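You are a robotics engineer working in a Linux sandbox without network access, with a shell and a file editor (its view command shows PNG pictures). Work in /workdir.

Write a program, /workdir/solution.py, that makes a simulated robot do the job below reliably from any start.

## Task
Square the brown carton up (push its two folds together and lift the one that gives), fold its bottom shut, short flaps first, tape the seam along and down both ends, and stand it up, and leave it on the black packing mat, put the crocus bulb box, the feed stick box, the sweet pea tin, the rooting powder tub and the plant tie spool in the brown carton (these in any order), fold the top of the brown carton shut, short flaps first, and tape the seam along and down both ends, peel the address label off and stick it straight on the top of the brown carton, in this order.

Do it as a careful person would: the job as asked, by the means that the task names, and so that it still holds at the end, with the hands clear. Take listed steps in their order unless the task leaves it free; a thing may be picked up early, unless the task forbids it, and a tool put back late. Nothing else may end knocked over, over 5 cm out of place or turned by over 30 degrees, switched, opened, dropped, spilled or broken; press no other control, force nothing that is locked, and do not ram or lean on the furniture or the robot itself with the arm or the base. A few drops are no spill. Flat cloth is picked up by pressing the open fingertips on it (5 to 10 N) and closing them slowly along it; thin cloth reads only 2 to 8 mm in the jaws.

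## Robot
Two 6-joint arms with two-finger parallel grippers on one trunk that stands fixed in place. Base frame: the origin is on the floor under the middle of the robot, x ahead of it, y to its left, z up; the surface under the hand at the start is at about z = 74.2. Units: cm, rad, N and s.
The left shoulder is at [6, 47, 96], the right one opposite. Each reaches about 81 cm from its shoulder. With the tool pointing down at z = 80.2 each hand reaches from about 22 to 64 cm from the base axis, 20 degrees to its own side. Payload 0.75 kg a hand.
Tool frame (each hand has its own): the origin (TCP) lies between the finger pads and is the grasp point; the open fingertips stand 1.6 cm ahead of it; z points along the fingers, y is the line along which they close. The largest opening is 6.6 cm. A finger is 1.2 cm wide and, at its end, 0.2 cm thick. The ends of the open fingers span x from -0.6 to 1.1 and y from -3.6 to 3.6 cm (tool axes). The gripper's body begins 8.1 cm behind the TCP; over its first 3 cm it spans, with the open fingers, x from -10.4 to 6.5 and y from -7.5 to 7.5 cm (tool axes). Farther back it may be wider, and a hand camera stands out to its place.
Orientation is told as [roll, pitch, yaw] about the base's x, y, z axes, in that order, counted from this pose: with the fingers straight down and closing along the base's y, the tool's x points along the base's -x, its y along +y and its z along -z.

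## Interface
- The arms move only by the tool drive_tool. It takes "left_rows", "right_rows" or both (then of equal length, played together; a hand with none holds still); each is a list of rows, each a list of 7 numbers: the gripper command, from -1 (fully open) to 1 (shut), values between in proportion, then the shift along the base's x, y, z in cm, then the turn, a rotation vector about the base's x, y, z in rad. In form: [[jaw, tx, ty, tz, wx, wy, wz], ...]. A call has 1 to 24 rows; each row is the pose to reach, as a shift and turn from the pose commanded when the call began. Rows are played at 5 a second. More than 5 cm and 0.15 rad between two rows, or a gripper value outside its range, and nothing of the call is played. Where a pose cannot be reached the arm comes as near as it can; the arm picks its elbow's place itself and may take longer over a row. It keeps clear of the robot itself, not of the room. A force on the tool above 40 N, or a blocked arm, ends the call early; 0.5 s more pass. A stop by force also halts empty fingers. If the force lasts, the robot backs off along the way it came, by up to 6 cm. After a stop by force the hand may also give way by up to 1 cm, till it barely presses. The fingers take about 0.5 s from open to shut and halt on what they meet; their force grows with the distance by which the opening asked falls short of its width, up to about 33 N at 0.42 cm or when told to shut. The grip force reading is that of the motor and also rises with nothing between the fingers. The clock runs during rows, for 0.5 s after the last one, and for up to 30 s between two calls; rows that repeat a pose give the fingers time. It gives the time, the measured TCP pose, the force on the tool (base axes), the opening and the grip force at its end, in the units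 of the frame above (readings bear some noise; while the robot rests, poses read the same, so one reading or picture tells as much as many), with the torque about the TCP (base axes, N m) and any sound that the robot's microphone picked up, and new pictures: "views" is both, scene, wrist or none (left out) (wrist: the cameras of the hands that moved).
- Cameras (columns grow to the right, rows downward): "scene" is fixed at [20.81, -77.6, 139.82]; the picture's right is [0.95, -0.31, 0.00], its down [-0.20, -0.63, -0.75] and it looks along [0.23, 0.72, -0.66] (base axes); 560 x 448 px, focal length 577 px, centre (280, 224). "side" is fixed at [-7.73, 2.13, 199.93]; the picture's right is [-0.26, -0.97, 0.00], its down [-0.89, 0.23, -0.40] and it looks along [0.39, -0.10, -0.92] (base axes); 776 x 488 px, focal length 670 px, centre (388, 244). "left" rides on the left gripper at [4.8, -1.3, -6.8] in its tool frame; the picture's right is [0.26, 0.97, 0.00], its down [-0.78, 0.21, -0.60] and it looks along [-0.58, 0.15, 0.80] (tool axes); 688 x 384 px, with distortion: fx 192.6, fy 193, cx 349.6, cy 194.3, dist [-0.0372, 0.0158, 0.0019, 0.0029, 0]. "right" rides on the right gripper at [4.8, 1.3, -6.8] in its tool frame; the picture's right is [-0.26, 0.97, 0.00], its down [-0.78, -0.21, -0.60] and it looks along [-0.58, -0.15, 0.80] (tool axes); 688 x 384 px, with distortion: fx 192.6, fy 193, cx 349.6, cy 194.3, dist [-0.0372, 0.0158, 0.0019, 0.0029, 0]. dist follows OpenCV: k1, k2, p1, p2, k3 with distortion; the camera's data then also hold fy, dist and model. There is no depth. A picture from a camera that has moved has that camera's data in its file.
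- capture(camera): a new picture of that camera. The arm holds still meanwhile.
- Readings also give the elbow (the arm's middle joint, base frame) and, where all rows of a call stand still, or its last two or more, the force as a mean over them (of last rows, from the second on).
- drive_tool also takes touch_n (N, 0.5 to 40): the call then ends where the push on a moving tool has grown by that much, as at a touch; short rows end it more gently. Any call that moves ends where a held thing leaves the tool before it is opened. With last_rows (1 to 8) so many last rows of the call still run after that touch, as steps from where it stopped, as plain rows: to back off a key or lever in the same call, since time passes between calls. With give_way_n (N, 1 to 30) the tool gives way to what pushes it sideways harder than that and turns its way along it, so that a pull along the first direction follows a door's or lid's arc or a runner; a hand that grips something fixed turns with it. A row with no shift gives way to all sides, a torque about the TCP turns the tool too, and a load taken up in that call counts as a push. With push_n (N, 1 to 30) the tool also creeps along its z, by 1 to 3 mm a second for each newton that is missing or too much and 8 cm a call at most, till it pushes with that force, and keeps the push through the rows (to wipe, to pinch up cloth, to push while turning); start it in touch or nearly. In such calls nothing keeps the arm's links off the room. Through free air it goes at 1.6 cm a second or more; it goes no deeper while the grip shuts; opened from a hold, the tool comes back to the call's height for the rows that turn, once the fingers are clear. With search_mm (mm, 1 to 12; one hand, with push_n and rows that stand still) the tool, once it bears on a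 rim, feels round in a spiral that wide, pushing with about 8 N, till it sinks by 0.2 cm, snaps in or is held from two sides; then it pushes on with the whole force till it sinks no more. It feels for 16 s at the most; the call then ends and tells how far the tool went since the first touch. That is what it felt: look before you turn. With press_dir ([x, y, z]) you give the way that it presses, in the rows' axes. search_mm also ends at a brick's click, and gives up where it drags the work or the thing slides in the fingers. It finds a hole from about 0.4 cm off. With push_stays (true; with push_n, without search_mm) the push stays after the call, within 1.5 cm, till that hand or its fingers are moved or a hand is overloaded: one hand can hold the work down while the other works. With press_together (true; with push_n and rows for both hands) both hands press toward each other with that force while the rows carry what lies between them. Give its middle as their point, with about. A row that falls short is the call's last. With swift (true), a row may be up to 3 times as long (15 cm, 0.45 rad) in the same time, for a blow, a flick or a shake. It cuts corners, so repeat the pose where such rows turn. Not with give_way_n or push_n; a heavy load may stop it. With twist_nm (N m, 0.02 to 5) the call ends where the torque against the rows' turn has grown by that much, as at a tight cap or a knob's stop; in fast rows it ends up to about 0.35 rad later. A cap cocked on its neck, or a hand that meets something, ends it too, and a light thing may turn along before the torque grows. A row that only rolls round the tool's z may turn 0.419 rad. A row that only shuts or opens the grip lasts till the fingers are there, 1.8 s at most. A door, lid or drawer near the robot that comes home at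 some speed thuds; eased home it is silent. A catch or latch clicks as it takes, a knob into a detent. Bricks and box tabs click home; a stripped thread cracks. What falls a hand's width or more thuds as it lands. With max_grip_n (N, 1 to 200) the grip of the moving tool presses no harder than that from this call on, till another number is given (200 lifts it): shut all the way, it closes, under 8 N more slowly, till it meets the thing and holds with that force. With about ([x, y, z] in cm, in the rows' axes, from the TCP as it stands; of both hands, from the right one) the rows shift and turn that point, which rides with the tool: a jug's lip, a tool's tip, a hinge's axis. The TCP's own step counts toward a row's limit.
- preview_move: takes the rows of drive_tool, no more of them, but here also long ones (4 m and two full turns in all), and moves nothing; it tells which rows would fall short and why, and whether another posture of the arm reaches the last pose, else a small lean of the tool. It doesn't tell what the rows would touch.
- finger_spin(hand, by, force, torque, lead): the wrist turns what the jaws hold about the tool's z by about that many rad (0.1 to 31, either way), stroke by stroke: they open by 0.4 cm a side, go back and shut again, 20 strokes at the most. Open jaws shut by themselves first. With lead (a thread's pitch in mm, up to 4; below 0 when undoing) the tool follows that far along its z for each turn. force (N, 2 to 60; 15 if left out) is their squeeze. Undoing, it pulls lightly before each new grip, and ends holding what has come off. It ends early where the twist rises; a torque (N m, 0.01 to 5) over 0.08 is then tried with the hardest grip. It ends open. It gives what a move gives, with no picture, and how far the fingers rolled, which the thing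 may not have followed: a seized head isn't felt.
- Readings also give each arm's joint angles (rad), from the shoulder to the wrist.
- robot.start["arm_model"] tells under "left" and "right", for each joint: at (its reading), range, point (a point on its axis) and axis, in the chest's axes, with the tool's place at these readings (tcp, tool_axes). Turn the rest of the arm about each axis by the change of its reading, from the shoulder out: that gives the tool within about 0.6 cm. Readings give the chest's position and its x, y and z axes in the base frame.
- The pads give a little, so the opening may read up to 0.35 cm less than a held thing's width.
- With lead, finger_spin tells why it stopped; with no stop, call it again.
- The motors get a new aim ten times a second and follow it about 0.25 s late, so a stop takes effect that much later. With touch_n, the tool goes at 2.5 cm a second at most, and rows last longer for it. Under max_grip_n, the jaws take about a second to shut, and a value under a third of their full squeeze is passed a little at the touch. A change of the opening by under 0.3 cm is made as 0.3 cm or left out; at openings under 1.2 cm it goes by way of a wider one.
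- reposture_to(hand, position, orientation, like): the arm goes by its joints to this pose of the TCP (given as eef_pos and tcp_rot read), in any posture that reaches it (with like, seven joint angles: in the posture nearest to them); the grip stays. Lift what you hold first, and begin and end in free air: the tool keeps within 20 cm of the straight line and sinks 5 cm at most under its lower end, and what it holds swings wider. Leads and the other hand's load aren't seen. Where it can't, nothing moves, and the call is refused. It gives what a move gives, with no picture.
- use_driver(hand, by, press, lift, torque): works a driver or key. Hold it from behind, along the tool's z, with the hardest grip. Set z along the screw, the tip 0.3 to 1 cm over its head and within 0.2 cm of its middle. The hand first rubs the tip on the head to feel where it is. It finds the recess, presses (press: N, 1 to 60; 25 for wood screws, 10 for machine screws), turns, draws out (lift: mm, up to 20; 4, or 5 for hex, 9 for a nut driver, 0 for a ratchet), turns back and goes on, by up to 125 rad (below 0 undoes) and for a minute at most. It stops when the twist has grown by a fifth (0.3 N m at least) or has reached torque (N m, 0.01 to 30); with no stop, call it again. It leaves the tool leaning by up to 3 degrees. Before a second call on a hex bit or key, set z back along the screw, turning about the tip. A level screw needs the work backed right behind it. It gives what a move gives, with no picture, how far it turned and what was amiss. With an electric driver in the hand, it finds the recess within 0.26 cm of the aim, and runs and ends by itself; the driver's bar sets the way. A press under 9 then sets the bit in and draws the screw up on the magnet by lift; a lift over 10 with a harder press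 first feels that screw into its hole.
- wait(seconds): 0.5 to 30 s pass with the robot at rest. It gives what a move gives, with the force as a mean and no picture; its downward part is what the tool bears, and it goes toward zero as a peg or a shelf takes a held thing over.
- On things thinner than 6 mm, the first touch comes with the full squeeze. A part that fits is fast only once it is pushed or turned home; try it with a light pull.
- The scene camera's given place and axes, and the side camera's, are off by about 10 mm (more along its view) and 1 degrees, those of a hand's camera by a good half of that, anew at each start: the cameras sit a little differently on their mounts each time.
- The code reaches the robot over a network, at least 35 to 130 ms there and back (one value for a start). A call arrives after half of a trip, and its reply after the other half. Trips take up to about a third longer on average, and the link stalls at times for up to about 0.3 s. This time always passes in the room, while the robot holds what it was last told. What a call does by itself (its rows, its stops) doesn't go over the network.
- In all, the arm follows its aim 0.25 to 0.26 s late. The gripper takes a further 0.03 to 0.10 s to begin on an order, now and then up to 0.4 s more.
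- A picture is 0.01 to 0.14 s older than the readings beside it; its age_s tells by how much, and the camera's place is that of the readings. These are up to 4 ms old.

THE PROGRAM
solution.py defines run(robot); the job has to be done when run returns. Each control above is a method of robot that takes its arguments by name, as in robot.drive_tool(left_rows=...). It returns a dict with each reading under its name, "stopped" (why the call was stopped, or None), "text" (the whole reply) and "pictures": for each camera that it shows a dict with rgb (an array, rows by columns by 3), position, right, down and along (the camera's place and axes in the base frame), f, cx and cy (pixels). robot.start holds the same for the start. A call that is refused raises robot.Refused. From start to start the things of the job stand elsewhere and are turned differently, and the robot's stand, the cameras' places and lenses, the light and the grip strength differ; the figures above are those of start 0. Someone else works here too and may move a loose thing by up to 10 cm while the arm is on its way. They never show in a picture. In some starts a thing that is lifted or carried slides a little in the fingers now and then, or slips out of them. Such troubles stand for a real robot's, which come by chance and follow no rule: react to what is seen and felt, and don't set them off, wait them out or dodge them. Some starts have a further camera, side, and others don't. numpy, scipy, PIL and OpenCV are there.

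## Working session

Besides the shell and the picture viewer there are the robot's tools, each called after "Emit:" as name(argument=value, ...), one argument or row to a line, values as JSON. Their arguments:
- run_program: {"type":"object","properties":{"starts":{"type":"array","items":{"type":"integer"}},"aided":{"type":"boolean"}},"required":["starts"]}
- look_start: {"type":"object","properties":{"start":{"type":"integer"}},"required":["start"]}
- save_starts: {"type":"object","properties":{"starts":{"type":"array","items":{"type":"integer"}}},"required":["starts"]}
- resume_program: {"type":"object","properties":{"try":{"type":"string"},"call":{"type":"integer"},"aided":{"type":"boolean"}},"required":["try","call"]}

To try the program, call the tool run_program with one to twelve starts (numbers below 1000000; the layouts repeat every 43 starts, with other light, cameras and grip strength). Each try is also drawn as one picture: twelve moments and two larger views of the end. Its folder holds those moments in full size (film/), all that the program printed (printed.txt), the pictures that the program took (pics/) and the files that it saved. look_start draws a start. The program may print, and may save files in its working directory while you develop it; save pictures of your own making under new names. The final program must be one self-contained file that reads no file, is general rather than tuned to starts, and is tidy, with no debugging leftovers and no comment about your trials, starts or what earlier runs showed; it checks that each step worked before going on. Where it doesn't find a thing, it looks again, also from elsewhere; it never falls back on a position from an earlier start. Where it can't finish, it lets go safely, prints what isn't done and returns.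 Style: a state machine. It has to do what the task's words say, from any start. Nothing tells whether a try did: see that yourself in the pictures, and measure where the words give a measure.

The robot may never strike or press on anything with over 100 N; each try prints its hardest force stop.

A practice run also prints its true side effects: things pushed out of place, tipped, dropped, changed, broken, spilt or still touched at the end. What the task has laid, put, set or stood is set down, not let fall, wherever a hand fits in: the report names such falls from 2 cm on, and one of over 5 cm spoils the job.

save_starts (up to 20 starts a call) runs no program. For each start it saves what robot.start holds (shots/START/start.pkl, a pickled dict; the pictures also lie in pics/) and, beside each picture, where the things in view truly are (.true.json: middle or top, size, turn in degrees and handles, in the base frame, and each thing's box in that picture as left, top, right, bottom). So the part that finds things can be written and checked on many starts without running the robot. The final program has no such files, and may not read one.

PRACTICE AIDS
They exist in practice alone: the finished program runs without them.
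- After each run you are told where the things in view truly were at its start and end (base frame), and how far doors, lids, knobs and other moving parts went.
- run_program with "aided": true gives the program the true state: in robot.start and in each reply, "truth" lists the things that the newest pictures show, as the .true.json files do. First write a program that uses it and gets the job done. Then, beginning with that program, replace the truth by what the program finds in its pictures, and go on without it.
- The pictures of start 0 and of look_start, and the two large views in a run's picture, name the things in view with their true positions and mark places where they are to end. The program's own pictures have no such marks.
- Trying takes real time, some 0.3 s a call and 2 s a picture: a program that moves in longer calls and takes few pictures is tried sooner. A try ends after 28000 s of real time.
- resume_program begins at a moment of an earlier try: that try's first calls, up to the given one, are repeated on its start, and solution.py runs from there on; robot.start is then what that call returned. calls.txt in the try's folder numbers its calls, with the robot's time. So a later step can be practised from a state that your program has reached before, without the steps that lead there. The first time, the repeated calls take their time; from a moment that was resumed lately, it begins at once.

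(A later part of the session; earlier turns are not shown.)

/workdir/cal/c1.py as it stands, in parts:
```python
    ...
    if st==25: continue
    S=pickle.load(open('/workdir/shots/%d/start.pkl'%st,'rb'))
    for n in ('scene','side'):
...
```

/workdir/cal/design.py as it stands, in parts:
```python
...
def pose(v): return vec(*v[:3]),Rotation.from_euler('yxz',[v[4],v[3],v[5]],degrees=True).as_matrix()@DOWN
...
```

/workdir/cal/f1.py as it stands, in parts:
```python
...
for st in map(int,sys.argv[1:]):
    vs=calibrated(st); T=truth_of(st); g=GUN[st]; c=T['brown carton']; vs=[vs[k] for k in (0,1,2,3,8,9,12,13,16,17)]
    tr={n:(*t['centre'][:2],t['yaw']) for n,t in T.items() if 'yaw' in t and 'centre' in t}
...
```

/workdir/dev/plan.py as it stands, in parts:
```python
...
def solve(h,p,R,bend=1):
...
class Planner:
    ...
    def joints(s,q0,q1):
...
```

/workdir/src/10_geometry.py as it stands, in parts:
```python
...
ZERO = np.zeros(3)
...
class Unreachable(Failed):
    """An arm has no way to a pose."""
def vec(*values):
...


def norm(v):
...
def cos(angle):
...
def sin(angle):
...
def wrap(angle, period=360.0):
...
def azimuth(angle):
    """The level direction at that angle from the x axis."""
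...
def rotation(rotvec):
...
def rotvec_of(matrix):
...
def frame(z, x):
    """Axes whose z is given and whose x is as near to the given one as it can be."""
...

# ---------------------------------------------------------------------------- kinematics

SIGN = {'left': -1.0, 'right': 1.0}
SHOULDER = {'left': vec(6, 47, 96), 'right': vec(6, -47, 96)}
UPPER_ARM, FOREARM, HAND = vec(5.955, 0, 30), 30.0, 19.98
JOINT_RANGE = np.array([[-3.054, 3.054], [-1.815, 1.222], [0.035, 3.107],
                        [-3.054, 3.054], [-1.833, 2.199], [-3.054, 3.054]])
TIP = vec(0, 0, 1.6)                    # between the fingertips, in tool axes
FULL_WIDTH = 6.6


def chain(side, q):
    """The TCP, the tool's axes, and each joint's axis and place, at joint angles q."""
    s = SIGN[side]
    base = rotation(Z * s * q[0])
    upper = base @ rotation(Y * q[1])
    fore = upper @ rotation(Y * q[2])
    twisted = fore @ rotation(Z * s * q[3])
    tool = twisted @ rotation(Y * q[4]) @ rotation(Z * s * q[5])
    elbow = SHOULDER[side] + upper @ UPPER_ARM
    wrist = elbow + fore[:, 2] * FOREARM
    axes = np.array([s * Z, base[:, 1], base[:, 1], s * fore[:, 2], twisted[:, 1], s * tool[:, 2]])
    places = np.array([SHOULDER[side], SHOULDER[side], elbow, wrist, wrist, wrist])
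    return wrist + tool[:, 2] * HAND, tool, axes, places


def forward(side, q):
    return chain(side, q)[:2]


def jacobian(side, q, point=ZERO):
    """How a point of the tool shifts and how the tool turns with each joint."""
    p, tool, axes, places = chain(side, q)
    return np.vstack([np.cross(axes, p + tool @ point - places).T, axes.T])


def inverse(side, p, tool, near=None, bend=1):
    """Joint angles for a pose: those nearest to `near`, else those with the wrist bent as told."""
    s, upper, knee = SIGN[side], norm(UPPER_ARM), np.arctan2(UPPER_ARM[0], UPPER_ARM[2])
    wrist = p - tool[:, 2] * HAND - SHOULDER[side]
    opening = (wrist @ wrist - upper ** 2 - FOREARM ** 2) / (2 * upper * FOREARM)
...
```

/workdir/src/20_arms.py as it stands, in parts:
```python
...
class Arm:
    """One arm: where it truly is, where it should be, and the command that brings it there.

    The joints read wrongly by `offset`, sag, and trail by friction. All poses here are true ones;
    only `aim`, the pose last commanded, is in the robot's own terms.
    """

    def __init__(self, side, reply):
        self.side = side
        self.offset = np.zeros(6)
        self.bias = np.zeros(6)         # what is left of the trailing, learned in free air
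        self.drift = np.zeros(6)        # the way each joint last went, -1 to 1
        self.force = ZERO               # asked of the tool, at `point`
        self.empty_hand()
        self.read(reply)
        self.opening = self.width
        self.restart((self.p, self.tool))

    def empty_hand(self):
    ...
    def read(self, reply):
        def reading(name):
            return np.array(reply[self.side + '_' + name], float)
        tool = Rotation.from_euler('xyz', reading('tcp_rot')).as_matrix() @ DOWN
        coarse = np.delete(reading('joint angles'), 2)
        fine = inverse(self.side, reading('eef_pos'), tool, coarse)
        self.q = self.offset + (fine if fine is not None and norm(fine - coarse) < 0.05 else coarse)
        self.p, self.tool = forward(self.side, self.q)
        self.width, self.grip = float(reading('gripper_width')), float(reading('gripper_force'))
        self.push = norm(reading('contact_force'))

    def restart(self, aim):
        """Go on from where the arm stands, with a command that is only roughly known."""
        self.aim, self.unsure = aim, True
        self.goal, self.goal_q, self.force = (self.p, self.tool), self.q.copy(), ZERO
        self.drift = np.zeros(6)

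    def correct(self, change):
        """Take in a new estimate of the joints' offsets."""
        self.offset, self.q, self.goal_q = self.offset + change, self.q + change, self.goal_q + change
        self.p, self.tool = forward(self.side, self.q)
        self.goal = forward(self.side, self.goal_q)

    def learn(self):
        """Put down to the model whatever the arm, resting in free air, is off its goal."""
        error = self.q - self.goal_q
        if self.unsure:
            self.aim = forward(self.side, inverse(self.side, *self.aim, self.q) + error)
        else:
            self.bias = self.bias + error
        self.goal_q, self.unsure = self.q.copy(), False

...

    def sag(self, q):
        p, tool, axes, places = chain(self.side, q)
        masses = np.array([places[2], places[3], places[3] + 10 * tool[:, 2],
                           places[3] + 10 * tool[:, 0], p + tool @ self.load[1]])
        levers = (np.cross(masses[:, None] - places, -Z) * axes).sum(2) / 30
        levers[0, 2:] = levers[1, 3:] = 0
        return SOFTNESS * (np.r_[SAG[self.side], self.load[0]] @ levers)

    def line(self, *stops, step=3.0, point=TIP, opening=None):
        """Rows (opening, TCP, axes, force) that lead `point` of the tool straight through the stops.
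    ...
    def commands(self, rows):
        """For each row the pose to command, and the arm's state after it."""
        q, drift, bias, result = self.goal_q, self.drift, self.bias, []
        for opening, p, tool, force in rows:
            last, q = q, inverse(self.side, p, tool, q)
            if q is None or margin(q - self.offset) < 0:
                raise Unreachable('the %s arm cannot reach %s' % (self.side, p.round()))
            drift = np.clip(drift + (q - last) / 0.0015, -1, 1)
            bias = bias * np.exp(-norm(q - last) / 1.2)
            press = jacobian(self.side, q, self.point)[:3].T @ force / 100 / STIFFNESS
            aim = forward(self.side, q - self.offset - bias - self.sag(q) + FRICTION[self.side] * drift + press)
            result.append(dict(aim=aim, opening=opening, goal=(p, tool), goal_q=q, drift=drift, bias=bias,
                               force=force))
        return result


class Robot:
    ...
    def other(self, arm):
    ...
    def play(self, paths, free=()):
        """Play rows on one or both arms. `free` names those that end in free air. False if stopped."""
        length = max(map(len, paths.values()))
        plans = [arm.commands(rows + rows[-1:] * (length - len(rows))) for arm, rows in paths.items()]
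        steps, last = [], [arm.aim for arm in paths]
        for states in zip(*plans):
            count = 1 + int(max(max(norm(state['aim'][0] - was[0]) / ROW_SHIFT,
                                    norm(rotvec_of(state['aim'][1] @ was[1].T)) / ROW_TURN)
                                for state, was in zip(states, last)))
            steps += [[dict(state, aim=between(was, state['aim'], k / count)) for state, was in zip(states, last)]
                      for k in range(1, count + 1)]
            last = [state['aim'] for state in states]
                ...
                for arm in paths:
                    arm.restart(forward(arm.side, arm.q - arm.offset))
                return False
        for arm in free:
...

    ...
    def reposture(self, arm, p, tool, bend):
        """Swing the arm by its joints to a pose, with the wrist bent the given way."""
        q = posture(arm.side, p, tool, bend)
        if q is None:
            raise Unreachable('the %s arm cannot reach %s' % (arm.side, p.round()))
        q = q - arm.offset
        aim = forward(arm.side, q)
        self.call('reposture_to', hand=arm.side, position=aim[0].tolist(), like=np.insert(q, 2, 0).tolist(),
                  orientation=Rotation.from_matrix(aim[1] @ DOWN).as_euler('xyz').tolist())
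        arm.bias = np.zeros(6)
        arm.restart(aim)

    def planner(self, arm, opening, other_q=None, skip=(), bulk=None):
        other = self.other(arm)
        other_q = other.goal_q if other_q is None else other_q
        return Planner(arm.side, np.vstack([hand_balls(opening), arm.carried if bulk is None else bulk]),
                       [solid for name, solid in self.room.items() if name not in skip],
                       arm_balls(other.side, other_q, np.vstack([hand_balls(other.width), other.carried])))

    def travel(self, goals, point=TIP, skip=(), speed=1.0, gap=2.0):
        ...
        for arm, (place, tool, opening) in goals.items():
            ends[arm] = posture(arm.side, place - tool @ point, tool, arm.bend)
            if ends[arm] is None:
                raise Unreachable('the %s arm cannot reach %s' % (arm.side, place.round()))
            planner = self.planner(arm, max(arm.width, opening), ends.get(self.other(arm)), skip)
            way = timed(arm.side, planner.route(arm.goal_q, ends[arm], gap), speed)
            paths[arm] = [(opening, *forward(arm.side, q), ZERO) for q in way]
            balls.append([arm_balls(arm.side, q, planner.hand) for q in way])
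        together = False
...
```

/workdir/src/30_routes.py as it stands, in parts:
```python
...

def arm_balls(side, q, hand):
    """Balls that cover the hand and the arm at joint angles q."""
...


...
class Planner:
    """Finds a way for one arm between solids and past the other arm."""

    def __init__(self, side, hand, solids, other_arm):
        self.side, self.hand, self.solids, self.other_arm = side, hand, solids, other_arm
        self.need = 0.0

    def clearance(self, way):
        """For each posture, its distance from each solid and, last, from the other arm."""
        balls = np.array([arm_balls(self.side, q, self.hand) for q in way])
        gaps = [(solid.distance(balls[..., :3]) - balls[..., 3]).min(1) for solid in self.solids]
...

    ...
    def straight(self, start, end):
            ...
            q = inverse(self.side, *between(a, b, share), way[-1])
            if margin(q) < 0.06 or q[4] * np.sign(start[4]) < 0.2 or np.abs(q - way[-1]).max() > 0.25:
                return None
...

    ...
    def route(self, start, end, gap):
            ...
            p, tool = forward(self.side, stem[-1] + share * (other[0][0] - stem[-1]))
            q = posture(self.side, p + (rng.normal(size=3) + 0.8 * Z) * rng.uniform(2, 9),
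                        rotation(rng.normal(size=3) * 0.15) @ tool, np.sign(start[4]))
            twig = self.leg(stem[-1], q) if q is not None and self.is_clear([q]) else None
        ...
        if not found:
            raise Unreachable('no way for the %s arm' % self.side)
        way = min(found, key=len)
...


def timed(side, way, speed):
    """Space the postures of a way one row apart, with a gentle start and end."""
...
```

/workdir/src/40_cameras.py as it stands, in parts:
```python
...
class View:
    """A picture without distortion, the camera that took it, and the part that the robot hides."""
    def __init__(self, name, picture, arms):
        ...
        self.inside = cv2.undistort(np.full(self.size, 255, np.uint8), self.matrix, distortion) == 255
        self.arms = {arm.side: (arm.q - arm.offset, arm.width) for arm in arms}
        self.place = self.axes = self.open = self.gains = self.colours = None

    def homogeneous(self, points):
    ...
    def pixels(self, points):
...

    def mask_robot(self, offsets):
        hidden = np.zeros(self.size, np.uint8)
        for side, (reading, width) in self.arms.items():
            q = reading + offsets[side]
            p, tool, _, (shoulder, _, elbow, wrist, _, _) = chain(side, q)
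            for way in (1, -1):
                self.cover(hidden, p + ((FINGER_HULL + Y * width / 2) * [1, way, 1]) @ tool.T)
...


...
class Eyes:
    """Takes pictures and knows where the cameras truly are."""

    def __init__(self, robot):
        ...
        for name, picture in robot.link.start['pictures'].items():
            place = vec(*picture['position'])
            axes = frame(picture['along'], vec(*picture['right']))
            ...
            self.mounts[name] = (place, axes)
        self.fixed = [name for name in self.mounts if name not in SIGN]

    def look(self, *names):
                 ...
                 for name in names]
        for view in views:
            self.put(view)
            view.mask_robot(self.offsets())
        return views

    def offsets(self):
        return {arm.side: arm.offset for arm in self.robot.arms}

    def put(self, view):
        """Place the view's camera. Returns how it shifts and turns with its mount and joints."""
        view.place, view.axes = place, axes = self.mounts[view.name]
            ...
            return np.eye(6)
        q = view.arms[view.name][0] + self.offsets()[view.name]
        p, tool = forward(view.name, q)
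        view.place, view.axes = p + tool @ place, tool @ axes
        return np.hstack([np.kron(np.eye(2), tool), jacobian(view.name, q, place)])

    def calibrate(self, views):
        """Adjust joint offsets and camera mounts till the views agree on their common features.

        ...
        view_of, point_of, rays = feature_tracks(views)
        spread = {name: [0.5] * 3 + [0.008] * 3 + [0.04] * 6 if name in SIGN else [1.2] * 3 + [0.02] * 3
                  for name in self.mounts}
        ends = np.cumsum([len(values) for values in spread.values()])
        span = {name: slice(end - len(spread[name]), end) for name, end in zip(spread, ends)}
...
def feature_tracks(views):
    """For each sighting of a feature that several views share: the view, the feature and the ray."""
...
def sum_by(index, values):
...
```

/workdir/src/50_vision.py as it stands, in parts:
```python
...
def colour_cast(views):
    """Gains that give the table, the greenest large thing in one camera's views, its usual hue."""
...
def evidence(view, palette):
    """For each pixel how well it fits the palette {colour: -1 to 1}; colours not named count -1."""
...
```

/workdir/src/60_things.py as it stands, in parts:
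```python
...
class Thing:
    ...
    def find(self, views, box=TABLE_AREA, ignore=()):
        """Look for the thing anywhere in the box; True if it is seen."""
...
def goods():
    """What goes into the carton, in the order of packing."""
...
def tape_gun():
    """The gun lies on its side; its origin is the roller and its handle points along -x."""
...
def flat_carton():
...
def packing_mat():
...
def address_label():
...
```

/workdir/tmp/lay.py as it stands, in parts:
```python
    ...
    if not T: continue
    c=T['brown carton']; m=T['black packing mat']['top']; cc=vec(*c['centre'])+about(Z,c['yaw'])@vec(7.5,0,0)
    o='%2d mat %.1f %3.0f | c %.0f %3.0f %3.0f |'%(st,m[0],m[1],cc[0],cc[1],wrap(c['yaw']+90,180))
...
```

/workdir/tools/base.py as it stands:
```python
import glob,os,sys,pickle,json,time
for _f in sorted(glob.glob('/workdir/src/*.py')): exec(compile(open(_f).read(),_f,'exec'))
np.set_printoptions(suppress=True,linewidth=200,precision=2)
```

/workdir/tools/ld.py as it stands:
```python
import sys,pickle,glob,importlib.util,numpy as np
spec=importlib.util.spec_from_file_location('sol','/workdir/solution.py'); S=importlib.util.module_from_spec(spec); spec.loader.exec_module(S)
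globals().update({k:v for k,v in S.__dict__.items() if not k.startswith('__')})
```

```bash
cd /workdir; python3 - <<'E'
import re
s=open('src/10_geometry.py').read()
i=s.index("# ---------------------------------------------------------------------------- kinematics")
s=s[:i]+'''# ---------------------------------------------------------------------------- kinematics

SIGN = {'left': -1.0, 'right': 1.0}
UPPER_ARM, FOREARM, HAND = vec(5.955, 0, 30), 30.0, 19.98
JOINT_RANGE = np.array([[-3.054, 3.054], [-1.815, 1.222], [0.035, 3.107],
                        [-3.054, 3.054], [-1.833, 2.199], [-3.054, 3.054]])
TIP = vec(0, 0, 1.6)                    # between the fingertips, in tool axes
FULL_WIDTH = 6.6


class Linkage:
    """The geometry of one arm: its shoulder's place and axes, and by how much its joints read too low."""

    def __init__(self, side):
        self.sign = SIGN[side]
        self.shoulder, self.axes, self.offset = vec(6, -47 * self.sign, 96), np.eye(3), np.zeros(6)

    def chain(self, q):
        """The TCP, the tool's axes, and each joint's axis and place, at the joint readings q."""
        s, q = self.sign, q + self.offset
        base = self.axes @ rotation(Z * s * q[0])
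        upper = base @ rotation(Y * q[1])
        fore = upper @ rotation(Y * q[2])
        twisted = fore @ rotation(Z * s * q[3])
        tool = twisted @ rotation(Y * q[4]) @ rotation(Z * s * q[5])
        elbow = self.shoulder + upper @ UPPER_ARM
        wrist = elbow + fore[:, 2] * FOREARM
        axes = np.array([s * base[:, 2], base[:, 1], base[:, 1], s * fore[:, 2], twisted[:, 1], s * tool[:, 2]])
        places = np.array([self.shoulder, self.shoulder, elbow, wrist, wrist, wrist])
        return wrist + tool[:, 2] * HAND, tool, axes, places

    def forward(self, q):
        return self.chain(q)[:2]

    def jacobian(self, q, point=ZERO):
        """How a point of the tool shifts and how the tool turns with each joint."""
        p, tool, axes, places = self.chain(q)
        return np.vstack([np.cross(axes, p + tool @ point - places).T, axes.T])

    def inverse(self, p, tool, near=None, bend=1):
        """Joint readings for a pose: those nearest to `near`, else those with the wrist bent as told."""
        s, upper, knee = self.sign, norm(UPPER_ARM), np.arctan2(UPPER_ARM[0], UPPER_ARM[2])
        wrist = (p - tool[:, 2] * HAND - self.shoulder) @ self.axes
        opening = (wrist @ wrist - upper ** 2 - FOREARM ** 2) / (2 * upper * FOREARM)
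        if abs(opening) > 1:
            return None
        elbow = np.arccos(opening)
        swing = np.arctan2(wrist[1], wrist[0])
        lift = (np.arctan2(np.hypot(wrist[0], wrist[1]), wrist[2])
                - np.arctan2(FOREARM * np.sin(elbow), upper + FOREARM * np.cos(elbow)))
        m = (self.axes @ rotation(Z * swing) @ rotation(Y * (lift + elbow))).T @ tool
        first = vec(s * swing, lift - knee, elbow + knee, s * np.arctan2(m[1, 2], m[0, 2]),
                    np.arccos(np.clip(m[2, 2], -1, 1)), s * np.arctan2(m[2, 1], -m[2, 0]))
        second = first * [1, 1, 1, 1, -1, 1] + [0, 0, 0, np.pi, 0, np.pi]
        both = [wrap(q - self.offset, 2 * np.pi) for q in (first, second)]
        if near is None:
            return both[0 if bend > 0 else 1]
        return min((near + wrap(q - near, 2 * np.pi) for q in both), key=lambda q: np.abs(q - near).sum())

    def posture(self, p, tool, bend):
        """Joint readings for a pose that keep away from limits and from a stretched elbow or wrist."""
        q = self.inverse(p, tool, bend=bend)
        return q if margin(q) > 0.05 and q[2] > 0.55 and q[4] * bend > 0.2 else None


def margin(q):
    """How far the joints are from the ends of their ranges."""
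    return -1.0 if q is None else min((q - JOINT_RANGE[:, 0]).min(), (JOINT_RANGE[:, 1] - q).min())


'''
open('src/10_geometry.py','w').write(s)

s=open('src/20_arms.py').read()
def rep(a,b):
    global s
    assert s.count(a)==1,(s.count(a),a)
    s=s.replace(a,b)
rep('''    The joints read wrongly by `offset`, sag, and trail by friction. All poses here are true ones;
    only `aim`, the pose last commanded, is in the robot's own terms.
''','''    The arm is built a little differently from what the robot is told, sags, and trails by friction.
    All poses here are true ones; only `aim`, the pose last commanded, is in the robot's own terms.
''')
rep("        self.offset = np.zeros(6)\n","        self.told, self.true = Linkage(side), Linkage(side)\n")
rep('''        fine = inverse(self.side, reading('eef_pos'), tool, coarse)
        self.q = self.offset + (fine if fine is not None and norm(fine - coarse) < 0.05 else coarse)
        self.p, self.tool = forward(self.side, self.q)
''','''        fine = self.told.inverse(reading('eef_pos'), tool, coarse)
        self.q = fine if fine is not None and norm(fine - coarse) < 0.05 else coarse
        self.p, self.tool = self.true.forward(self.q)
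''')
rep("        self.restart((self.p, self.tool))\n","        self.restart()\n")
rep('''    def restart(self, aim):
        """Go on from where the arm stands, with a command that is only roughly known."""
        self.aim, self.unsure = aim, True
''','''    def restart(self, aim=None):
        """Go on from where the arm stands, under a command that may be only roughly known."""
        self.aim, self.unsure = aim or self.told.forward(self.q), aim is None
''')
rep('''        """Take in a new estimate of the joints' offsets."""
        self.offset, self.q, self.goal_q = self.offset + change, self.q + change, self.goal_q + change
        self.p, self.tool = forward(self.side, self.q)
        self.goal = forward(self.side, self.goal_q)
''','''        """Take in a change of the joints' offsets and of the shoulder's place and axes."""
        true = self.true
        true.offset, true.shoulder = true.offset + change[:6], true.shoulder + change[6:9]
        true.axes = rotation(change[9:]) @ true.axes
        (self.p, self.tool), self.goal = true.forward(self.q), true.forward(self.goal_q)
''')
rep("forward(self.side, inverse(self.side, *self.aim, self.q) + error)","self.told.forward(self.told.inverse(*self.aim, self.q) + error)")
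rep("p, tool, axes, places = chain(self.side, q)","p, tool, axes, places = self.true.chain(q)")
rep('''inverse(self.side, p, tool, q)
            if q is None or margin(q - self.offset) < 0:''','''self.true.inverse(p, tool, q)
            if margin(q) < 0:''')
rep("jacobian(self.side, q, self.point)","self.true.jacobian(q, self.point)")
rep("forward(self.side, q - self.offset - bias","self.told.forward(q - bias")
rep("arm.restart(forward(arm.side, arm.q - arm.offset))","arm.restart()")
rep('''        q = posture(arm.side, p, tool, bend)
        if q is None:
            raise Unreachable('the %s arm cannot reach %s' % (arm.side, p.round()))
        q = q - arm.offset
        aim = forward(arm.side, q)
''','''        q = arm.posture(p, tool, bend)
        aim = arm.told.forward(q - arm.sag(q))
''')
rep('''        arm.bias = np.zeros(6)
        arm.restart(aim)
''','''        arm.restart(aim)
        arm.bias = arm.q - q
''')
rep('''    def sag(self, q):''','''    def posture(self, p, tool, bend=None):
        q = self.true.posture(p, tool, bend or self.bend)
        if q is None:
            raise Unreachable('the %s arm cannot reach %s' % (self.side, p.round()))
        return q

    def sag(self, q):''')
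rep("Planner(arm.side,","Planner(arm.true,")
rep("arm_balls(other.side,","arm_balls(other.true,")
rep('''            ends[arm] = posture(arm.side, place - tool @ point, tool, arm.bend)
            if ends[arm] is None:
                raise Unreachable('the %s arm cannot reach %s' % (arm.side, place.round()))
''','''            ends[arm] = arm.posture(place - tool @ point, tool)
''')
rep("timed(arm.side,","timed(arm.true,")
rep("*forward(arm.side, q), ZERO","*arm.true.forward(q), ZERO")
rep("arm_balls(arm.side, q,","arm_balls(arm.true, q,")
open('src/20_arms.py','w').write(s)

s=open('src/30_routes.py').read()
rep("def arm_balls(side, q, hand):","def arm_balls(linkage, q, hand):")
rep("= chain(side, q)","= linkage.chain(q)")
rep('''side, hand, solids, other_arm):
        self.side, self.hand, self.solids, self.other_arm = side,''','''linkage, hand, solids, other_arm):
        self.linkage, self.hand, self.solids, self.other_arm = linkage,''')
s=s.replace("arm_balls(self.side,","arm_balls(self.linkage,").replace("forward(self.side, ","self.linkage.forward(").replace("inverse(self.side, ","self.linkage.inverse(")
rep('''posture(self.side, p + (rng.normal(size=3) + 0.8 * Z) * rng.uniform(2, 9),
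                        rotation''','''self.linkage.posture(p + (rng.normal(size=3) + 0.8 * Z) * rng.uniform(2, 9),
                                     rotation''')
rep("margin(q) < 0.06","margin(q) < 0.04")
rep("'no way for the %s arm' % self.side","'an arm finds no way'")
rep("def timed(side,","def timed(linkage,")
rep("forward(side, q)","linkage.forward(q)")
open('src/30_routes.py','w').write(s)

s=open('src/40_cameras.py').read()
rep("{arm.side: (arm.q - arm.offset, arm.width) for arm in arms}","{arm.side: (arm.true, arm.q, arm.width) for arm in arms}")
rep('''    def mask_robot(self, offsets):
        hidden = np.zeros(self.size, np.uint8)
        for side, (reading, width) in self.arms.items():
            q = reading + offsets[side]
            p, tool, _, (shoulder, _, elbow, wrist, _, _) = chain(side, q)
''','''    def mask_robot(self):
        hidden = np.zeros(self.size, np.uint8)
        for side, (linkage, q, width) in self.arms.items():
            p, tool, _, (shoulder, _, elbow, wrist, _, _) = linkage.chain(q)
''')
rep('''        self.fixed = [name for name in self.mounts if name not in SIGN]
''','''        self.gains = {}                 # against each camera's colour cast
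''')
rep('''        for view in views:
            self.put(view)
            view.mask_robot(self.offsets())
        return views

    def offsets(self):
        return {arm.side: arm.offset for arm in self.robot.arms}
''','''        return self.prepare(views)

    def prepare(self, views):
        for view in views:
            self.put(view)
            view.mask_robot()
            view.gains = self.gains.get(view.name)
        return views
''')
rep('''Returns how it shifts and turns with its mount and joints."""''','''Returns how it shifts and turns with its mount, joints and shoulder."""''')
rep('''        q = view.arms[view.name][0] + self.offsets()[view.name]
        p, tool = forward(view.name, q)
        view.place, view.axes = p + tool @ place, tool @ axes
        return np.hstack([np.kron(np.eye(2), tool), jacobian(view.name, q, place)])
''','''        linkage, q, _ = view.arms[view.name]
        p, tool = linkage.forward(q)
        view.place, view.axes = p + tool @ place, tool @ axes
        by_shoulder = np.eye(6)
        by_shoulder[:3, 3:] = np.cross(np.eye(3), view.place - linkage.shoulder).T
        return np.hstack([np.kron(np.eye(2), tool), linkage.jacobian(q, place), by_shoulder])
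''')
rep('''"""Adjust joint offsets and camera mounts till''','''"""Adjust the arms' geometry and the camera mounts till''')
rep('''        spread = {name: [0.5] * 3 + [0.008] * 3 + [0.04] * 6 if name in SIGN else [1.2] * 3 + [0.02] * 3
                  for name in self.mounts}
''','''        spread = {name: np.repeat([0.5, 0.008, 0.04, 0.04, 0.4, 0.01] if name in SIGN else [1.2, 0.02], 3)
                  for name in self.mounts}
''')
rep('''        for view in views:
            self.put(view)
            view.mask_robot(self.offsets())
        names =''','''        self.prepare(views)
        self.gains = {name: colour_cast([view for view in views if view.name == name]) for name in self.mounts}
        self.prepare(views)
        names =''')
open('src/40_cameras.py','w').write(s)
E
cat > tools/vw.py <<'E'
exec(open('/workdir/tools/base.py').read())
class FakeArm:
    def __init__(s,side): s.side=side; s.true=Linkage(side); s.q=s.goal_q=np.zeros(6)
    correct=Arm.correct
class FakeRobot:
    def __init__(s): s.arms=[FakeArm(x) for x in SIGN]
def mkview(d):
    v=View.__new__(View); vars(v).update(d); return v
def load_survey(run,side=False):
    vs,mounts,truth=pickle.load(open(run+'/views.pkl','rb')); e=Eyes.__new__(Eyes); e.robot=FakeRobot(); e.mounts=dict(mounts); e.gains={}
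    if not side: e.mounts.pop('side')
    vs=[mkview(d) for d in vs if d['name'] in e.mounts]
    for v in vs: v.arms={a.side:(a.true,*v.arms[a.side]) for a in e.robot.arms}
    return e,vs
def truth_of(st):
    T={}
    for f in glob.glob('/workdir/shots/%d/pics/*.true.json'%(st%43)):
        for t in json.load(open(f))['things']: T[t['name']]=t
    return T
def poly(im,v,P,col=(0,0,255),sc=1):
    P=np.array(P,float); P=np.vstack([P,P[:1]])
    for a,b in zip(P[:-1],P[1:]):
        L=a+(b-a)*np.linspace(0,1,20)[:,None]; L=L[v.homogeneous(L)[:,2]>1]
        if len(L)>1:
            uv=(v.pixels(L)+0.5)*sc-0.5; uv=uv[np.abs(uv).max(1)<3000]
            if len(uv)>1: cv2.polylines(im,[(uv*16).astype(np.int32)],False,col,1,cv2.LINE_AA,4)
def sheet(ims,cols,out,scale=1.0):
    h=max(i.shape[0] for i in ims); w=max(i.shape[1] for i in ims)
    ims=[cv2.copyMakeBorder(i,0,h-i.shape[0],0,w-i.shape[1],0) for i in ims]
    while len(ims)%cols: ims.append(ims[0]*0)
    im=np.vstack([np.hstack(ims[i:i+cols]) for i in range(0,len(ims),cols)])
    cv2.imwrite(out,cv2.resize(im,None,fx=scale,fy=scale,interpolation=cv2.INTER_AREA))
def shade(v):
    im=v.rgb[:,:,::-1].copy(); im[~v.open]=im[~v.open]*0.7+np.array([60,0,0]); return im
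def calibrated(st): return pickle.load(open('/workdir/cal/v%d.pkl'%st,'rb'))
SHOW=dict(table=(60,120,60),twine=(0,255,0),dark=(40,40,40),pale=(255,255,255),card=(140,190,230),tape=(0,120,255),yellow=(0,255,255),red=(0,0,255),purple=(255,0,200),blue=(255,120,0))
def classes(v):
    evidence(v,{}); return sum(LIKELY[n][:,None]*np.array(c) for n,c in SHOW.items())[v.colours].astype(np.uint8)
E
cat > cal/h1.py <<'E'
exec(open('/workdir/tools/vw.py').read())
for st in map(int,sys.argv[1:]):
    e,vs=load_survey('/workdir/runs/080_start%d'%st); t=time.time(); r=e.calibrate(vs)
    print(st,r,'%.1fs'%(time.time()-t),[(a.true.shoulder-Linkage(a.side).shoulder,np.degrees(rotvec_of(a.true.axes)),np.degrees(a.true.offset)) for a in e.robot.arms])
    pickle.dump(vs,open('/workdir/cal/v%d.pkl'%st,'wb'))
E
sed -i 's/(0,1,2,3,8,9,12,13,16,17)/(0,1,2,3,8,9,12,13,16)/' cal/f1.py
python3 cal/h1.py 21 31 37 > tmp/o1 & python3 cal/h1.py 39 3 22; wait; cat tmp/o1; python3 cal/f1.py 21 31 37 > tmp/o1 & python3 cal/f1.py 39 3 22; wait; cat tmp/o1
```

```text
39 {'scene': 408, 'right': 2617, 'left': 3067} 11.2s [(array([ 0.01, -0.01,  0.11]), array([ 0.05, -0.2 , -0.01]), array([ 0.23,  0.01,  0.54, -1.6 , -1.7 ,  0.88])), (array([-0.08,  0.05,  0.04]), array([-0.14,  0.51,  0.04]), array([ 0.66,  0.2 , -0.99, -1.3 , -0.91, -3.71]))]
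3 {'scene': 100, 'right': 2111, 'left': 2511} 22.2s [(array([ 0.05, -0.  , -0.21]), array([ 0.3 , -0.95,  0.09]), array([-1.39,  0.29,  0.11,  5.14, -0.25, -0.22])), (array([-0.1 , -0.05,  0.25]), array([-0.09,  0.1 ,  0.03]), array([ 0.57,  0.13, -0.06, -2.93,  0.51, -0.89]))]
22 {'scene': 190, 'right': 1844, 'left': 2840} 10.7s [(array([-0.06,  0.07, -0.02]), array([-0.1 , -0.09,  0.01]), array([-0.15,  0.15,  0.08, -0.04, -0.86, -2.17])), (array([-0.01, -0.1 , -0.01]), array([ 0.01,  0.45, -0.01]), array([-0.24, -0.5 ,  0.03,  1.38, -1.44, -0.54]))]
21 {'scene': 114, 'right': 1670, 'left': 2387} 12.1s [(array([ 0.04, -0.19, -0.08]), array([0.17, 0.3 , 0.02]), array([-0.25, -0.18,  0.15, -0.15,  1.5 ,  0.05])), (array([0.01, 0.14, 0.08]), array([-0.04,  0.86,  0.03]), array([ 0.57, -0.72,  0.49, -1.2 , -0.83,  2.17]))]
31 {'scene': 143, 'right': 2347, 'left': 2080} 21.4s [(array([-0.04,  0.04,  0.03]), array([-0.01, -0.52, -0.04]), array([ 0.71,  0.47,  0.32, -2.79,  0.44, -1.75])), (array([ 0.05,  0.09, -0.08]), array([ 0.01,  0.93, -0.01]), array([-0.14, -0.79, -0.42,  0.8 ,  1.13, -0.05]))]
37 {'scene': 110, 'right': 1971, 'left': 2903} 10.6s [(array([-0.03, -0.03, -0.03]), array([ 0.14, -0.06, -0.07]), array([ 1.2 , -0.  ,  0.14, -2.99, -1.77,  0.21])), (array([0.04, 0.03, 0.12]), array([ 0.18, -0.02, -0.07]), array([-1.09,  0.18, -0.14,  2.76,  0.52, -1.21]))]Traceback (most recent call last):
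  File "/workdir/cal/f1.py", line 9, in <module>
    t=vec(*tr[th.name]); p,q=th.refine(vs,t+[.5,-.5,2],(1,1,5)); d=p-t
                             ~~~~~~~~~^^^^^^^^^^^^^^^^^^^^^^^^^
  File "/workdir/src/60_things.py", line 30, in refine
    pose, match, area = fit(views, self.palettes, self.shapes, guess, spread, **options)
                        ~~~^^^^^^^^^^^^^^^^^^^^^^^^^^^^^^^^^^^^^^^^^^^^^^^^^^^^^^^^^^^^^
  File "/workdir/src/50_vision.py", line 103, in fit
    parts = [[Silhouettes(view, palette, ignore) for view in views] for palette in palettes]
              ~~~~~~~~~~~^^^^^^^^^^^^^^^^^^^^^^^
  File "/workdir/src/50_vision.py", line 65, in __init__
    self.sums = [np.pad(np.cumsum(image, 1), ((0, 0), (1, 1))) for image in (weight * evidence(view, palette), weight)]
                                                                                      ~~~~~~~~^^^^^^^^^^^^^^^
  File "/workdir/src/50_vision.py", line 47, in evidence
    if view.colours is None:
       ^^^^^^^^^^^^
AttributeError: 'View' object has no attribute 'colours'
Traceback (most recent call last):
  File "/workdir/cal/f1.py", line 9, in <module>
    t=vec(*tr[th.name]); p,q=th.refine(vs,t+[.5,-.5,2],(1,1,5)); d=p-t
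                             ~~~~~~~~~^^^^^^^^^^^^^^^^^^^^^^^^^
  File "/workdir/src/60_things.py", line 30, in refine
    pose, match, area = fit(views, self.palettes, self.shapes, guess, spread, **options)
                        ~~~^^^^^^^^^^^^^^^^^^^^^^^^^^^^^^^^^^^^^^^^^^^^^^^^^^^^^^^^^^^^^
  File "/workdir/src/50_vision.py", line 103, in fit
    parts = [[Silhouettes(view, palette, ignore) for view in views] for palette in palettes]
              ~~~~~~~~~~~^^^^^^^^^^^^^^^^^^^^^^^
  File "/workdir/src/50_vision.py", line 65, in __init__
    self.sums = [np.pad(np.cumsum(image, 1), ((0, 0), (1, 1))) for image in (weight * evidence(view, palette), weight)]
                                                                                      ~~~~~~~~^^^^^^^^^^^^^^^
  File "/workdir/src/50_vision.py", line 47, in evidence
    if view.colours is None:
       ^^^^^^^^^^^^
AttributeError: 'View' object has no attribute 'colours'
```

```bash
cd /workdir; python3 - <<'E'
s=open('tools/vw.py').read()
s=s.replace("def calibrated(st): return pickle.load(open('/workdir/cal/v%d.pkl'%st,'rb'))","""def calibrated(st):
    vs=pickle.load(open('/workdir/cal/v%d.pkl'%st,'rb'))
    for v in vs: v.colours=None
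    return vs""")
open('tools/vw.py','w').write(s)
s=open('tools/base.py').read()
open('tools/base.py','w').write("import os; os.environ['OMP_NUM_THREADS']=os.environ['OPENBLAS_NUM_THREADS']='1'\n"+s)
E
python3 cal/f1.py 21 31 37 > tmp/o1 & python3 cal/f1.py 39 3 22; wait; cat tmp/o1
```

```text
39 feed 0.52 0.34 0.4 q1.7 | croc 0.55 0.18 1.7 q2.2 | swee 0.47 0.33 0.1 q2.1 | root 0.37 0.33 0.0 q3.2 | plan 0.70 0.31 0.0 q2.6 | tape 0.40 -0.09 -0.3 q1.6 | cart 0.62 0.32 0.6 q1.2 | mat 0.90 -0.07 0.4 q1.2 | labe 0.59 0.29 0.2 q1.9 4s
3 feed 0.29 -0.24 -0.5 q1.0 | croc 0.21 -0.42 -0.2 q2.3 | swee 0.25 -0.43 0.3 q1.8 | root 0.12 -0.47 0.0 q3.1 | plan 0.26 -0.44 0.0 q2.6 | tape -0.39 -0.95 -0.8 q1.6 | cart 0.20 -0.30 0.2 q1.4 | mat 0.40 -0.35 -0.0 q1.8 | labe -0.04 -0.54 0.9 q1.9 4s
22 feed 0.31 0.19 0.4 q1.5 | croc 0.40 0.08 0.1 q2.1 | swee 0.17 0.12 -0.5 q1.9 | root 0.11 0.17 0.0 q3.2 | plan 0.33 0.21 0.0 q2.5 | tape 0.18 -0.24 -0.6 q1.5 | cart 0.55 -0.07 0.8 q1.4 | mat 0.54 0.42 -0.1 q1.5 | labe 0.25 0.12 0.2 q2.0 4s
21 feed -0.49 0.09 -0.5 q1.4 | croc -0.51 0.06 0.8 q2.2 | swee -0.61 0.17 0.6 q2.0 | root -0.85 0.08 0.0 q3.0 | plan -0.51 0.18 0.0 q2.6 | tape -0.44 -0.09 0.1 q1.5 | cart -0.34 0.12 0.3 q1.4 | mat -0.23 0.32 0.2 q1.5 | labe -0.55 0.17 0.4 q1.9 4s
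31 feed -0.18 0.38 1.5 q1.4 | croc -0.29 0.32 0.2 q2.0 | swee -0.26 0.36 -0.4 q1.8 | root -0.10 0.28 0.0 q3.2 | plan -0.30 0.39 0.0 q2.3 | tape -0.39 -0.10 -0.4 q1.5 | cart -0.06 0.23 0.1 q1.4 | mat -0.47 0.55 0.3 q1.5 | labe -0.22 0.23 -0.3 q1.9 4s
37 feed 0.27 0.01 -0.5 q1.2 | croc 0.58 0.12 -0.9 q2.2 | swee 0.38 -0.12 -0.5 q1.7 | root 0.19 -0.08 0.0 q3.1 | plan 0.27 0.03 0.0 q2.4 | tape -0.27 -0.37 -0.5 q1.5 | cart 0.14 0.07 0.2 q1.4 | mat 0.46 0.42 -0.4 q1.5 | labe 0.07 -0.05 -0.5 q1.8 4s
```

```bash
cd /workdir; cat > tmp/a.py <<'E'
exec(open('/workdir/tools/vw.py').read())
vs=calibrated(21); sheet([shade(vs[k]) for k in (14,15,16,0)],2,'/workdir/tmp/a.png',0.8)
E
python3 tmp/a.py; grep -l "^pop\|wall" runs/*/printed.txt | head; cat > tmp/a.py <<'E'
exec(open('/workdir/tools/vw.py').read())
for st in (21,31,37,39,3,22):
    vs=calibrated(st); T=truth_of(st); vs=[vs[k] for k in (0,1,2,3,8,9,12,13,16)]; t0=time.time(); o=[]
    for th in [packing_mat(),flat_carton(),tape_gun(),address_label()]+goods():
        ok=th.find(vs); o.append('%s %s'%(th.name[:5],th.pose.round(1) if ok else None))
    print(st,*o,'%.0fs'%(time.time()-t0))
E
python3 tmp/a.py
```

```text
runs/003_start0/printed.txt
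runs/030_start21/printed.txt
runs/035_start21/printed.txt
runs/042_start21/printed.txt
runs/054_start21/printed.txt
21 mat [ 55.2 -64.7 -89.7] carto [38.2 -6.9  0.3] tape  [ 57.  -39.7   5.1] label [ 67.1  11.  -54.3] feed  [ 67.8  15.1 -18.7] crocu [ 32.9  27.3 -88.2] sweet [ 53.8  19.4 -36.5] rooti [ 46.7 -34.6   0. ] plant [ 45.2 -16.7   0. ] 12s
31 mat [ 23.7 -63.1  74.6] carto [43.4 -6.8  0.1] tape  [ 62.  -39.7   4.6] label [ 66.3 -16.8  -0.3] feed  [61.3  7.8 83.5] crocu [ 33.6  31.7 -77.1] sweet [ 53.5  21.9 -87.6] rooti [ 51.9 -34.9   0. ] plant [ 45.8 -15.2   0. ] 10s
37 mat [ 39.  -11.6  -0.4] carto [ 37.2 -17.8  -2.8] tape  [ 58.9 -49.5   2.5] label [67.4  9.9 52. ] feed  None crocu [39.  30.1 52.1] sweet [55.8 24.8 87.3] rooti [ 48.8 -44.5   0. ] plant [ 45.  -18.7   0. ] 10s
39 mat [ 28.2 -19.4 -89.6] carto [ 39.1 -11.7   0.6] tape  [ 57.8 -44.7   4.7] label [61.4  8.7 -8.7] feed  [ 66.3   8.  -89.4] crocu [68.6  7.4 25. ] sweet [ 49.3  16.8 -87. ] rooti [ 47.8 -41.    0. ] plant [ 32.3 -22.5   0. ] 13s
3 mat [ 45.  -65.4  89.7] carto [33.2 -7.2 11.2] tape  [ 55.7 -39.8   3.2] label [68.1 -4.5 43.8] feed  None crocu [ 35.2  18.9 -77.2] sweet [47.9 27.7 17.2] rooti [ 45.4 -34.4   0. ] plant [ 43.1 -16.7   0. ] 11s
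22 mat [ 44.  -21.6  -0.1] carto [ 41.2 -25.9  13.8] tape  [ 63.5 -58.9  -5.4] label [ 69.1  -1.2 -12.4] feed  [73.7 -3.4 30.9] crocu [ 35.5   5.4 -73. ] sweet [41.9 22.  10.4] rooti [ 55.7 -53.5   0. ] plant [ 43.4 -14.8   0. ] 15s
```

View /workdir/tmp/a.png

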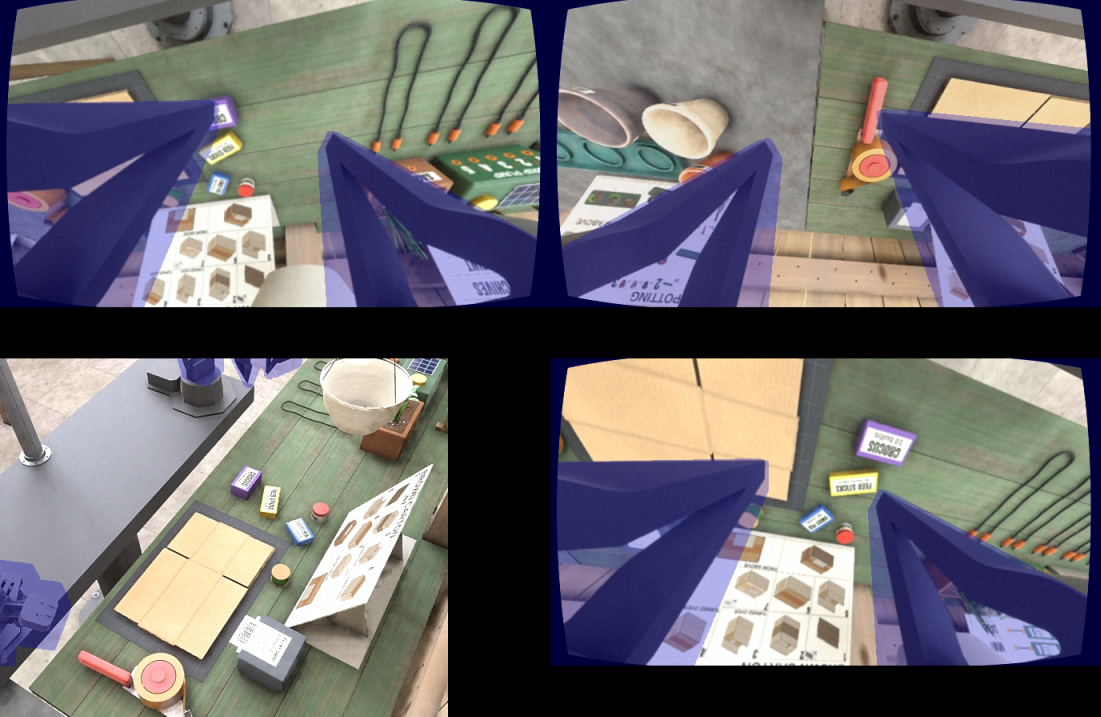

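```bash
cd /workdir; cat > tmp/a.py <<'E'
exec(open('/workdir/tools/vw.py').read())
ims=[]
for st in range(40):
    if st==25: continue
    S=pickle.load(open('/workdir/shots/%d/start.pkl'%st,'rb')); T=truth_of(st); m=T['black packing mat']['top']
    p=S['pictures']['scene']; print(st,np.round(p['position']).astype(int).tolist(),int(p['f']),end='; ')
    if st not in (0,1,2,3,5,8,9,22,30,33,37,38): continue
    p=S['pictures']['side']; v=View('side',p,[]); v.place=vec(*p['position']); v.axes=frame(p['along'],vec(*p['right']))
    xs,ys=np.meshgrid(np.arange(50,-20,-0.25),np.arange(66,-46,-0.25),indexing='ij')
    uv=v.pixels(np.stack([xs+m[0],ys+m[1],74+0*xs],-1)).astype(np.float32); im=cv2.remap(v.rgb[:,:,::-1].copy(),uv[...,0],uv[...,1],cv2.INTER_LINEAR)
    for x in (20,30): cv2.line(im,(0,(50-x)*4),(447,(50-x)*4),(0,0,255))
    for y in (0,30): cv2.line(im,((66-y)*4,0),((66-y)*4,279),(0,0,255))
    cv2.putText(im,str(st),(5,20),0,0.7,(255,0,0),2); ims.append(im)
sheet(ims,3,'/workdir/tmp/a.png')
E
python3 tmp/a.py
```

```text
0 [21, -78, 140] 577; 1 [22, -63, 143] 543; 2 [-18, 53, 184] 615; 3 [73, -42, 159] 401; 4 [3, 35, 161] 531; 5 [17, 62, 139] 615; 6 [3, -73, 136] 554; 7 [6, 91, 148] 615; 8 [26, -62, 143] 582; 9 [19, 62, 147] 615; 10 [8, -67, 140] 595; 11 [64, -49, 158] 503; 12 [6, -69, 189] 615; 13 [27, 69, 150] 522; 14 [-13, -92, 157] 615; 15 [28, 70, 131] 583; 16 [31, 66, 142] 418; 17 [28, 61, 131] 542; 18 [7, 40, 157] 514; 19 [-9, 50, 178] 615; 20 [17, -76, 136] 544; 21 [80, -62, 181] 615; 22 [-6, 89, 195] 615; 23 [33, -72, 144] 519; 24 [12, -69, 137] 611; 26 [53, -57, 151] 498; 27 [9, -91, 172] 615; 28 [23, 63, 132] 524; 29 [11, 99, 151] 615; 30 [-9, -92, 190] 615; 31 [88, 25, 159] 468; 32 [20, -71, 141] 615; 33 [11, 47, 159] 484; 34 [83, 27, 154] 456; 35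 [13, -68, 143] 564; 36 [-5, 54, 192] 615; 37 [93, -77, 172] 551; 38 [24, 75, 135] 557; 39 [-15, 43, 138] 615; 
```

View /workdir/tmp/a.png

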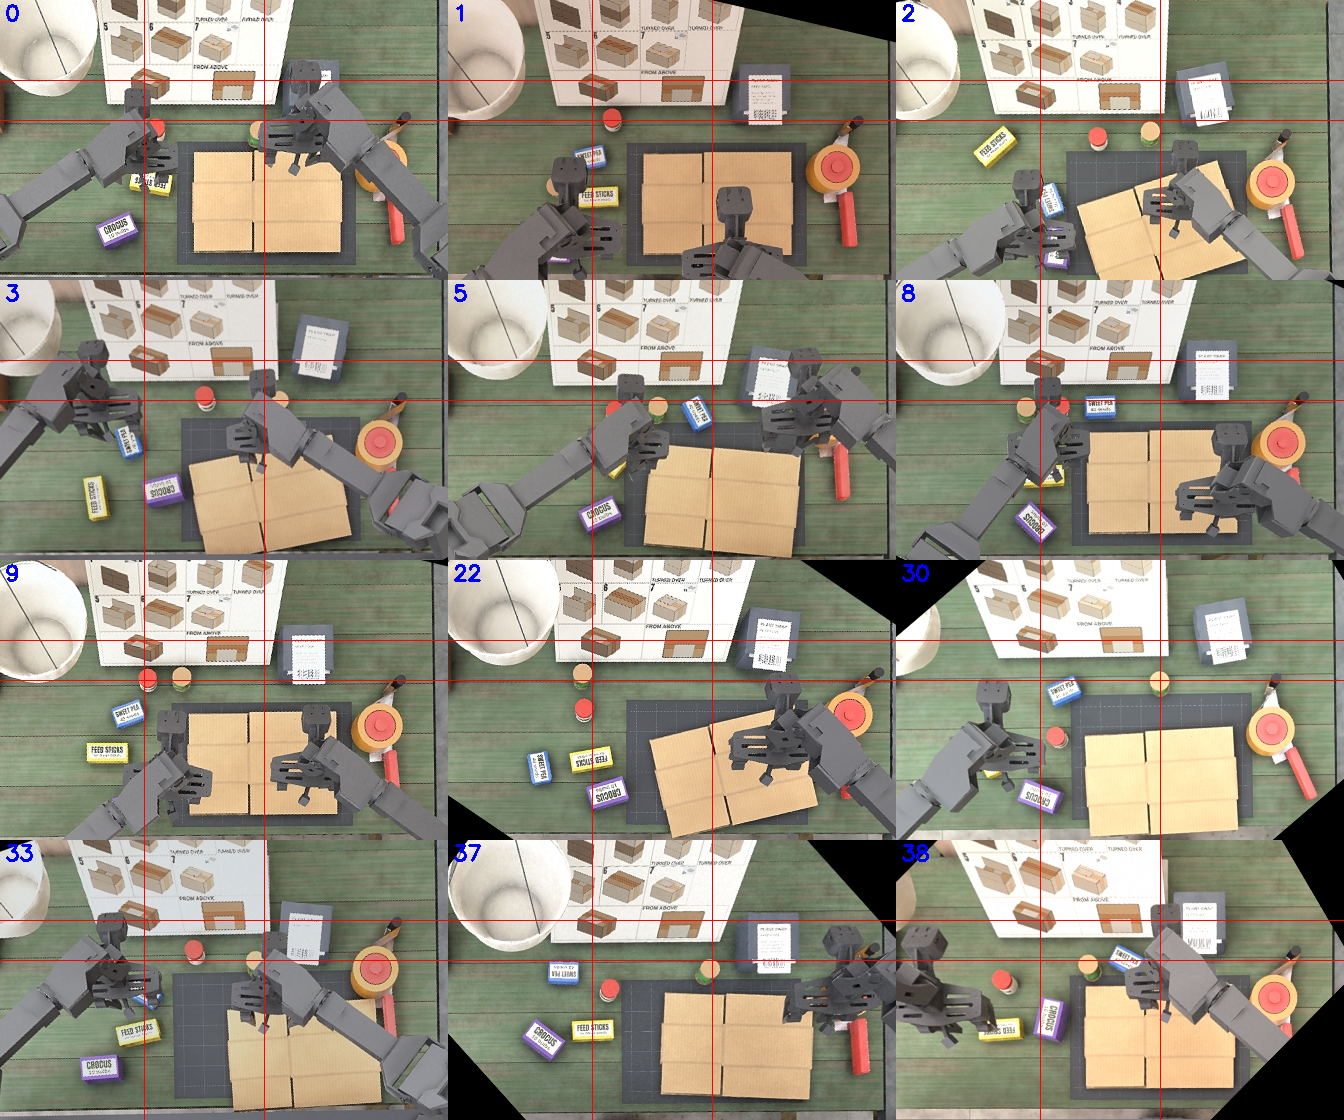

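```bash
cd /workdir; cat > tmp/a.py <<'E'
exec(open('/workdir/tools/vw.py').read())
for st in (21,39):
    vs=calibrated(st); m=truth_of(st)['black packing mat']['top']
    vo,po,rays=feature_tracks(vs); P=np.array([v.place for v in vs])[vo]; S=np.einsum('kij,kj->ki',np.array([v.axes for v in vs])[vo],rays)
    across=np.eye(3)-S[:,:,None]*S[:,None]; pts=np.linalg.solve(sum_by(po,across+1e-7*np.eye(3)),sum_by(po,across@P[...,None]))[...,0]
    n=np.bincount(po); p=pts[n>2]-[m[0],m[1],74]; p=p[(p[:,0]>24)&(p[:,0]<42)&(p[:,1]>0)&(p[:,1]<38)&(p[:,2]>1.5)]
    for _ in range(5):
        k=np.linalg.lstsq(np.c_[p[:,2],p[:,1],np.ones(len(p))],p[:,0],rcond=None)[0]; r=p[:,0]-np.c_[p[:,2],p[:,1],np.ones(len(p))]@k; p=p[np.abs(r)<2*r.std()]
    print(st,len(p),k,p.min(0),p.max(0))
    q=pts[n>1]-[m[0],m[1],74]; q=q[(q[:,2]>20)&(q[:,2]<60)&(q[:,0]<32)&(q[:,0]>0)]; print(q[:20])
ims=[]
for st in (21,39):
    vs=calibrated(st); m=vec(*truth_of(st)['black packing mat']['top'][:2],74)
    for k in (6,16):
        v=vs[k]; im=shade(v); poly(im,v,[m+vec(24.3+h*0.47,y,h) for y,h in ((-2,0),(40,0),(40,27),(-2,27))])
        for r,z in ((8,99.2),(11,111)): poly(im,v,[m+vec(18.5,48,z-74)+r*azimuth(a) for a in range(0,360,15)])
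        ims.append(im)
sheet(ims,2,'/workdir/tmp/a.png',0.9)
E
python3 tmp/a.py
```

```text
21 116 [ 0.59 -0.   24.31] [24.87  0.72  1.76] [37.82 37.4  22.96]
[[ 21.38  16.56  20.78]
 [ 16.26   8.02  23.85]
 [  5.92  -4.44  20.08]
 [ 12.46  13.35  25.86]
 [ 11.79  48.22  21.28]
 [ 13.56 -93.66  26.04]
 [  1.93 -26.67  39.85]
 [  4.8   -1.56  30.3 ]
 [ 10.69 -36.96  25.71]
 [  9.14  11.58  25.8 ]
 [  2.59  47.44  21.49]
 [  5.96  50.67  24.22]
 [  5.99 -26.49  27.7 ]
 [  4.48 -26.5   23.38]
 [ 23.36  22.46  25.25]
 [ 28.82  40.44  20.31]
 [ 29.11 -32.86  23.36]
 [  3.96 -63.52  22.27]
 [  9.39 -35.9   29.16]
 [  6.37 -26.92  21.8 ]]
39 190 [ 0.58 -0.01 25.23] [25.81  1.49  1.63] [40.22 37.71 26.16]
[[  7.96  -2.85  24.24]
 [ 15.55   9.82  24.2 ]
 [ 15.07  11.07  24.69]
 [  8.17  13.98  24.49]
 [ 21.91   4.93  21.71]
 [  5.18 -13.75  29.02]
 [ 27.99  10.89  26.15]
 [ 20.39  30.46  27.27]
 [  3.34  14.52  20.02]
 [  9.19  42.77  36.75]
 [  8.51  51.47  25.1 ]
 [ 14.21 -35.02  24.41]
 [ 14.03 -34.52  27.19]
 [ 14.45  48.09  36.4 ]
 [  9.92 -18.65  23.02]
 [ 11.06 -36.61  27.18]
 [ 19.87 -13.88  32.23]
 [  3.11  -6.44  43.91]
 [  0.43   4.01  42.88]
 [ 10.7   11.91  45.  ]]
```

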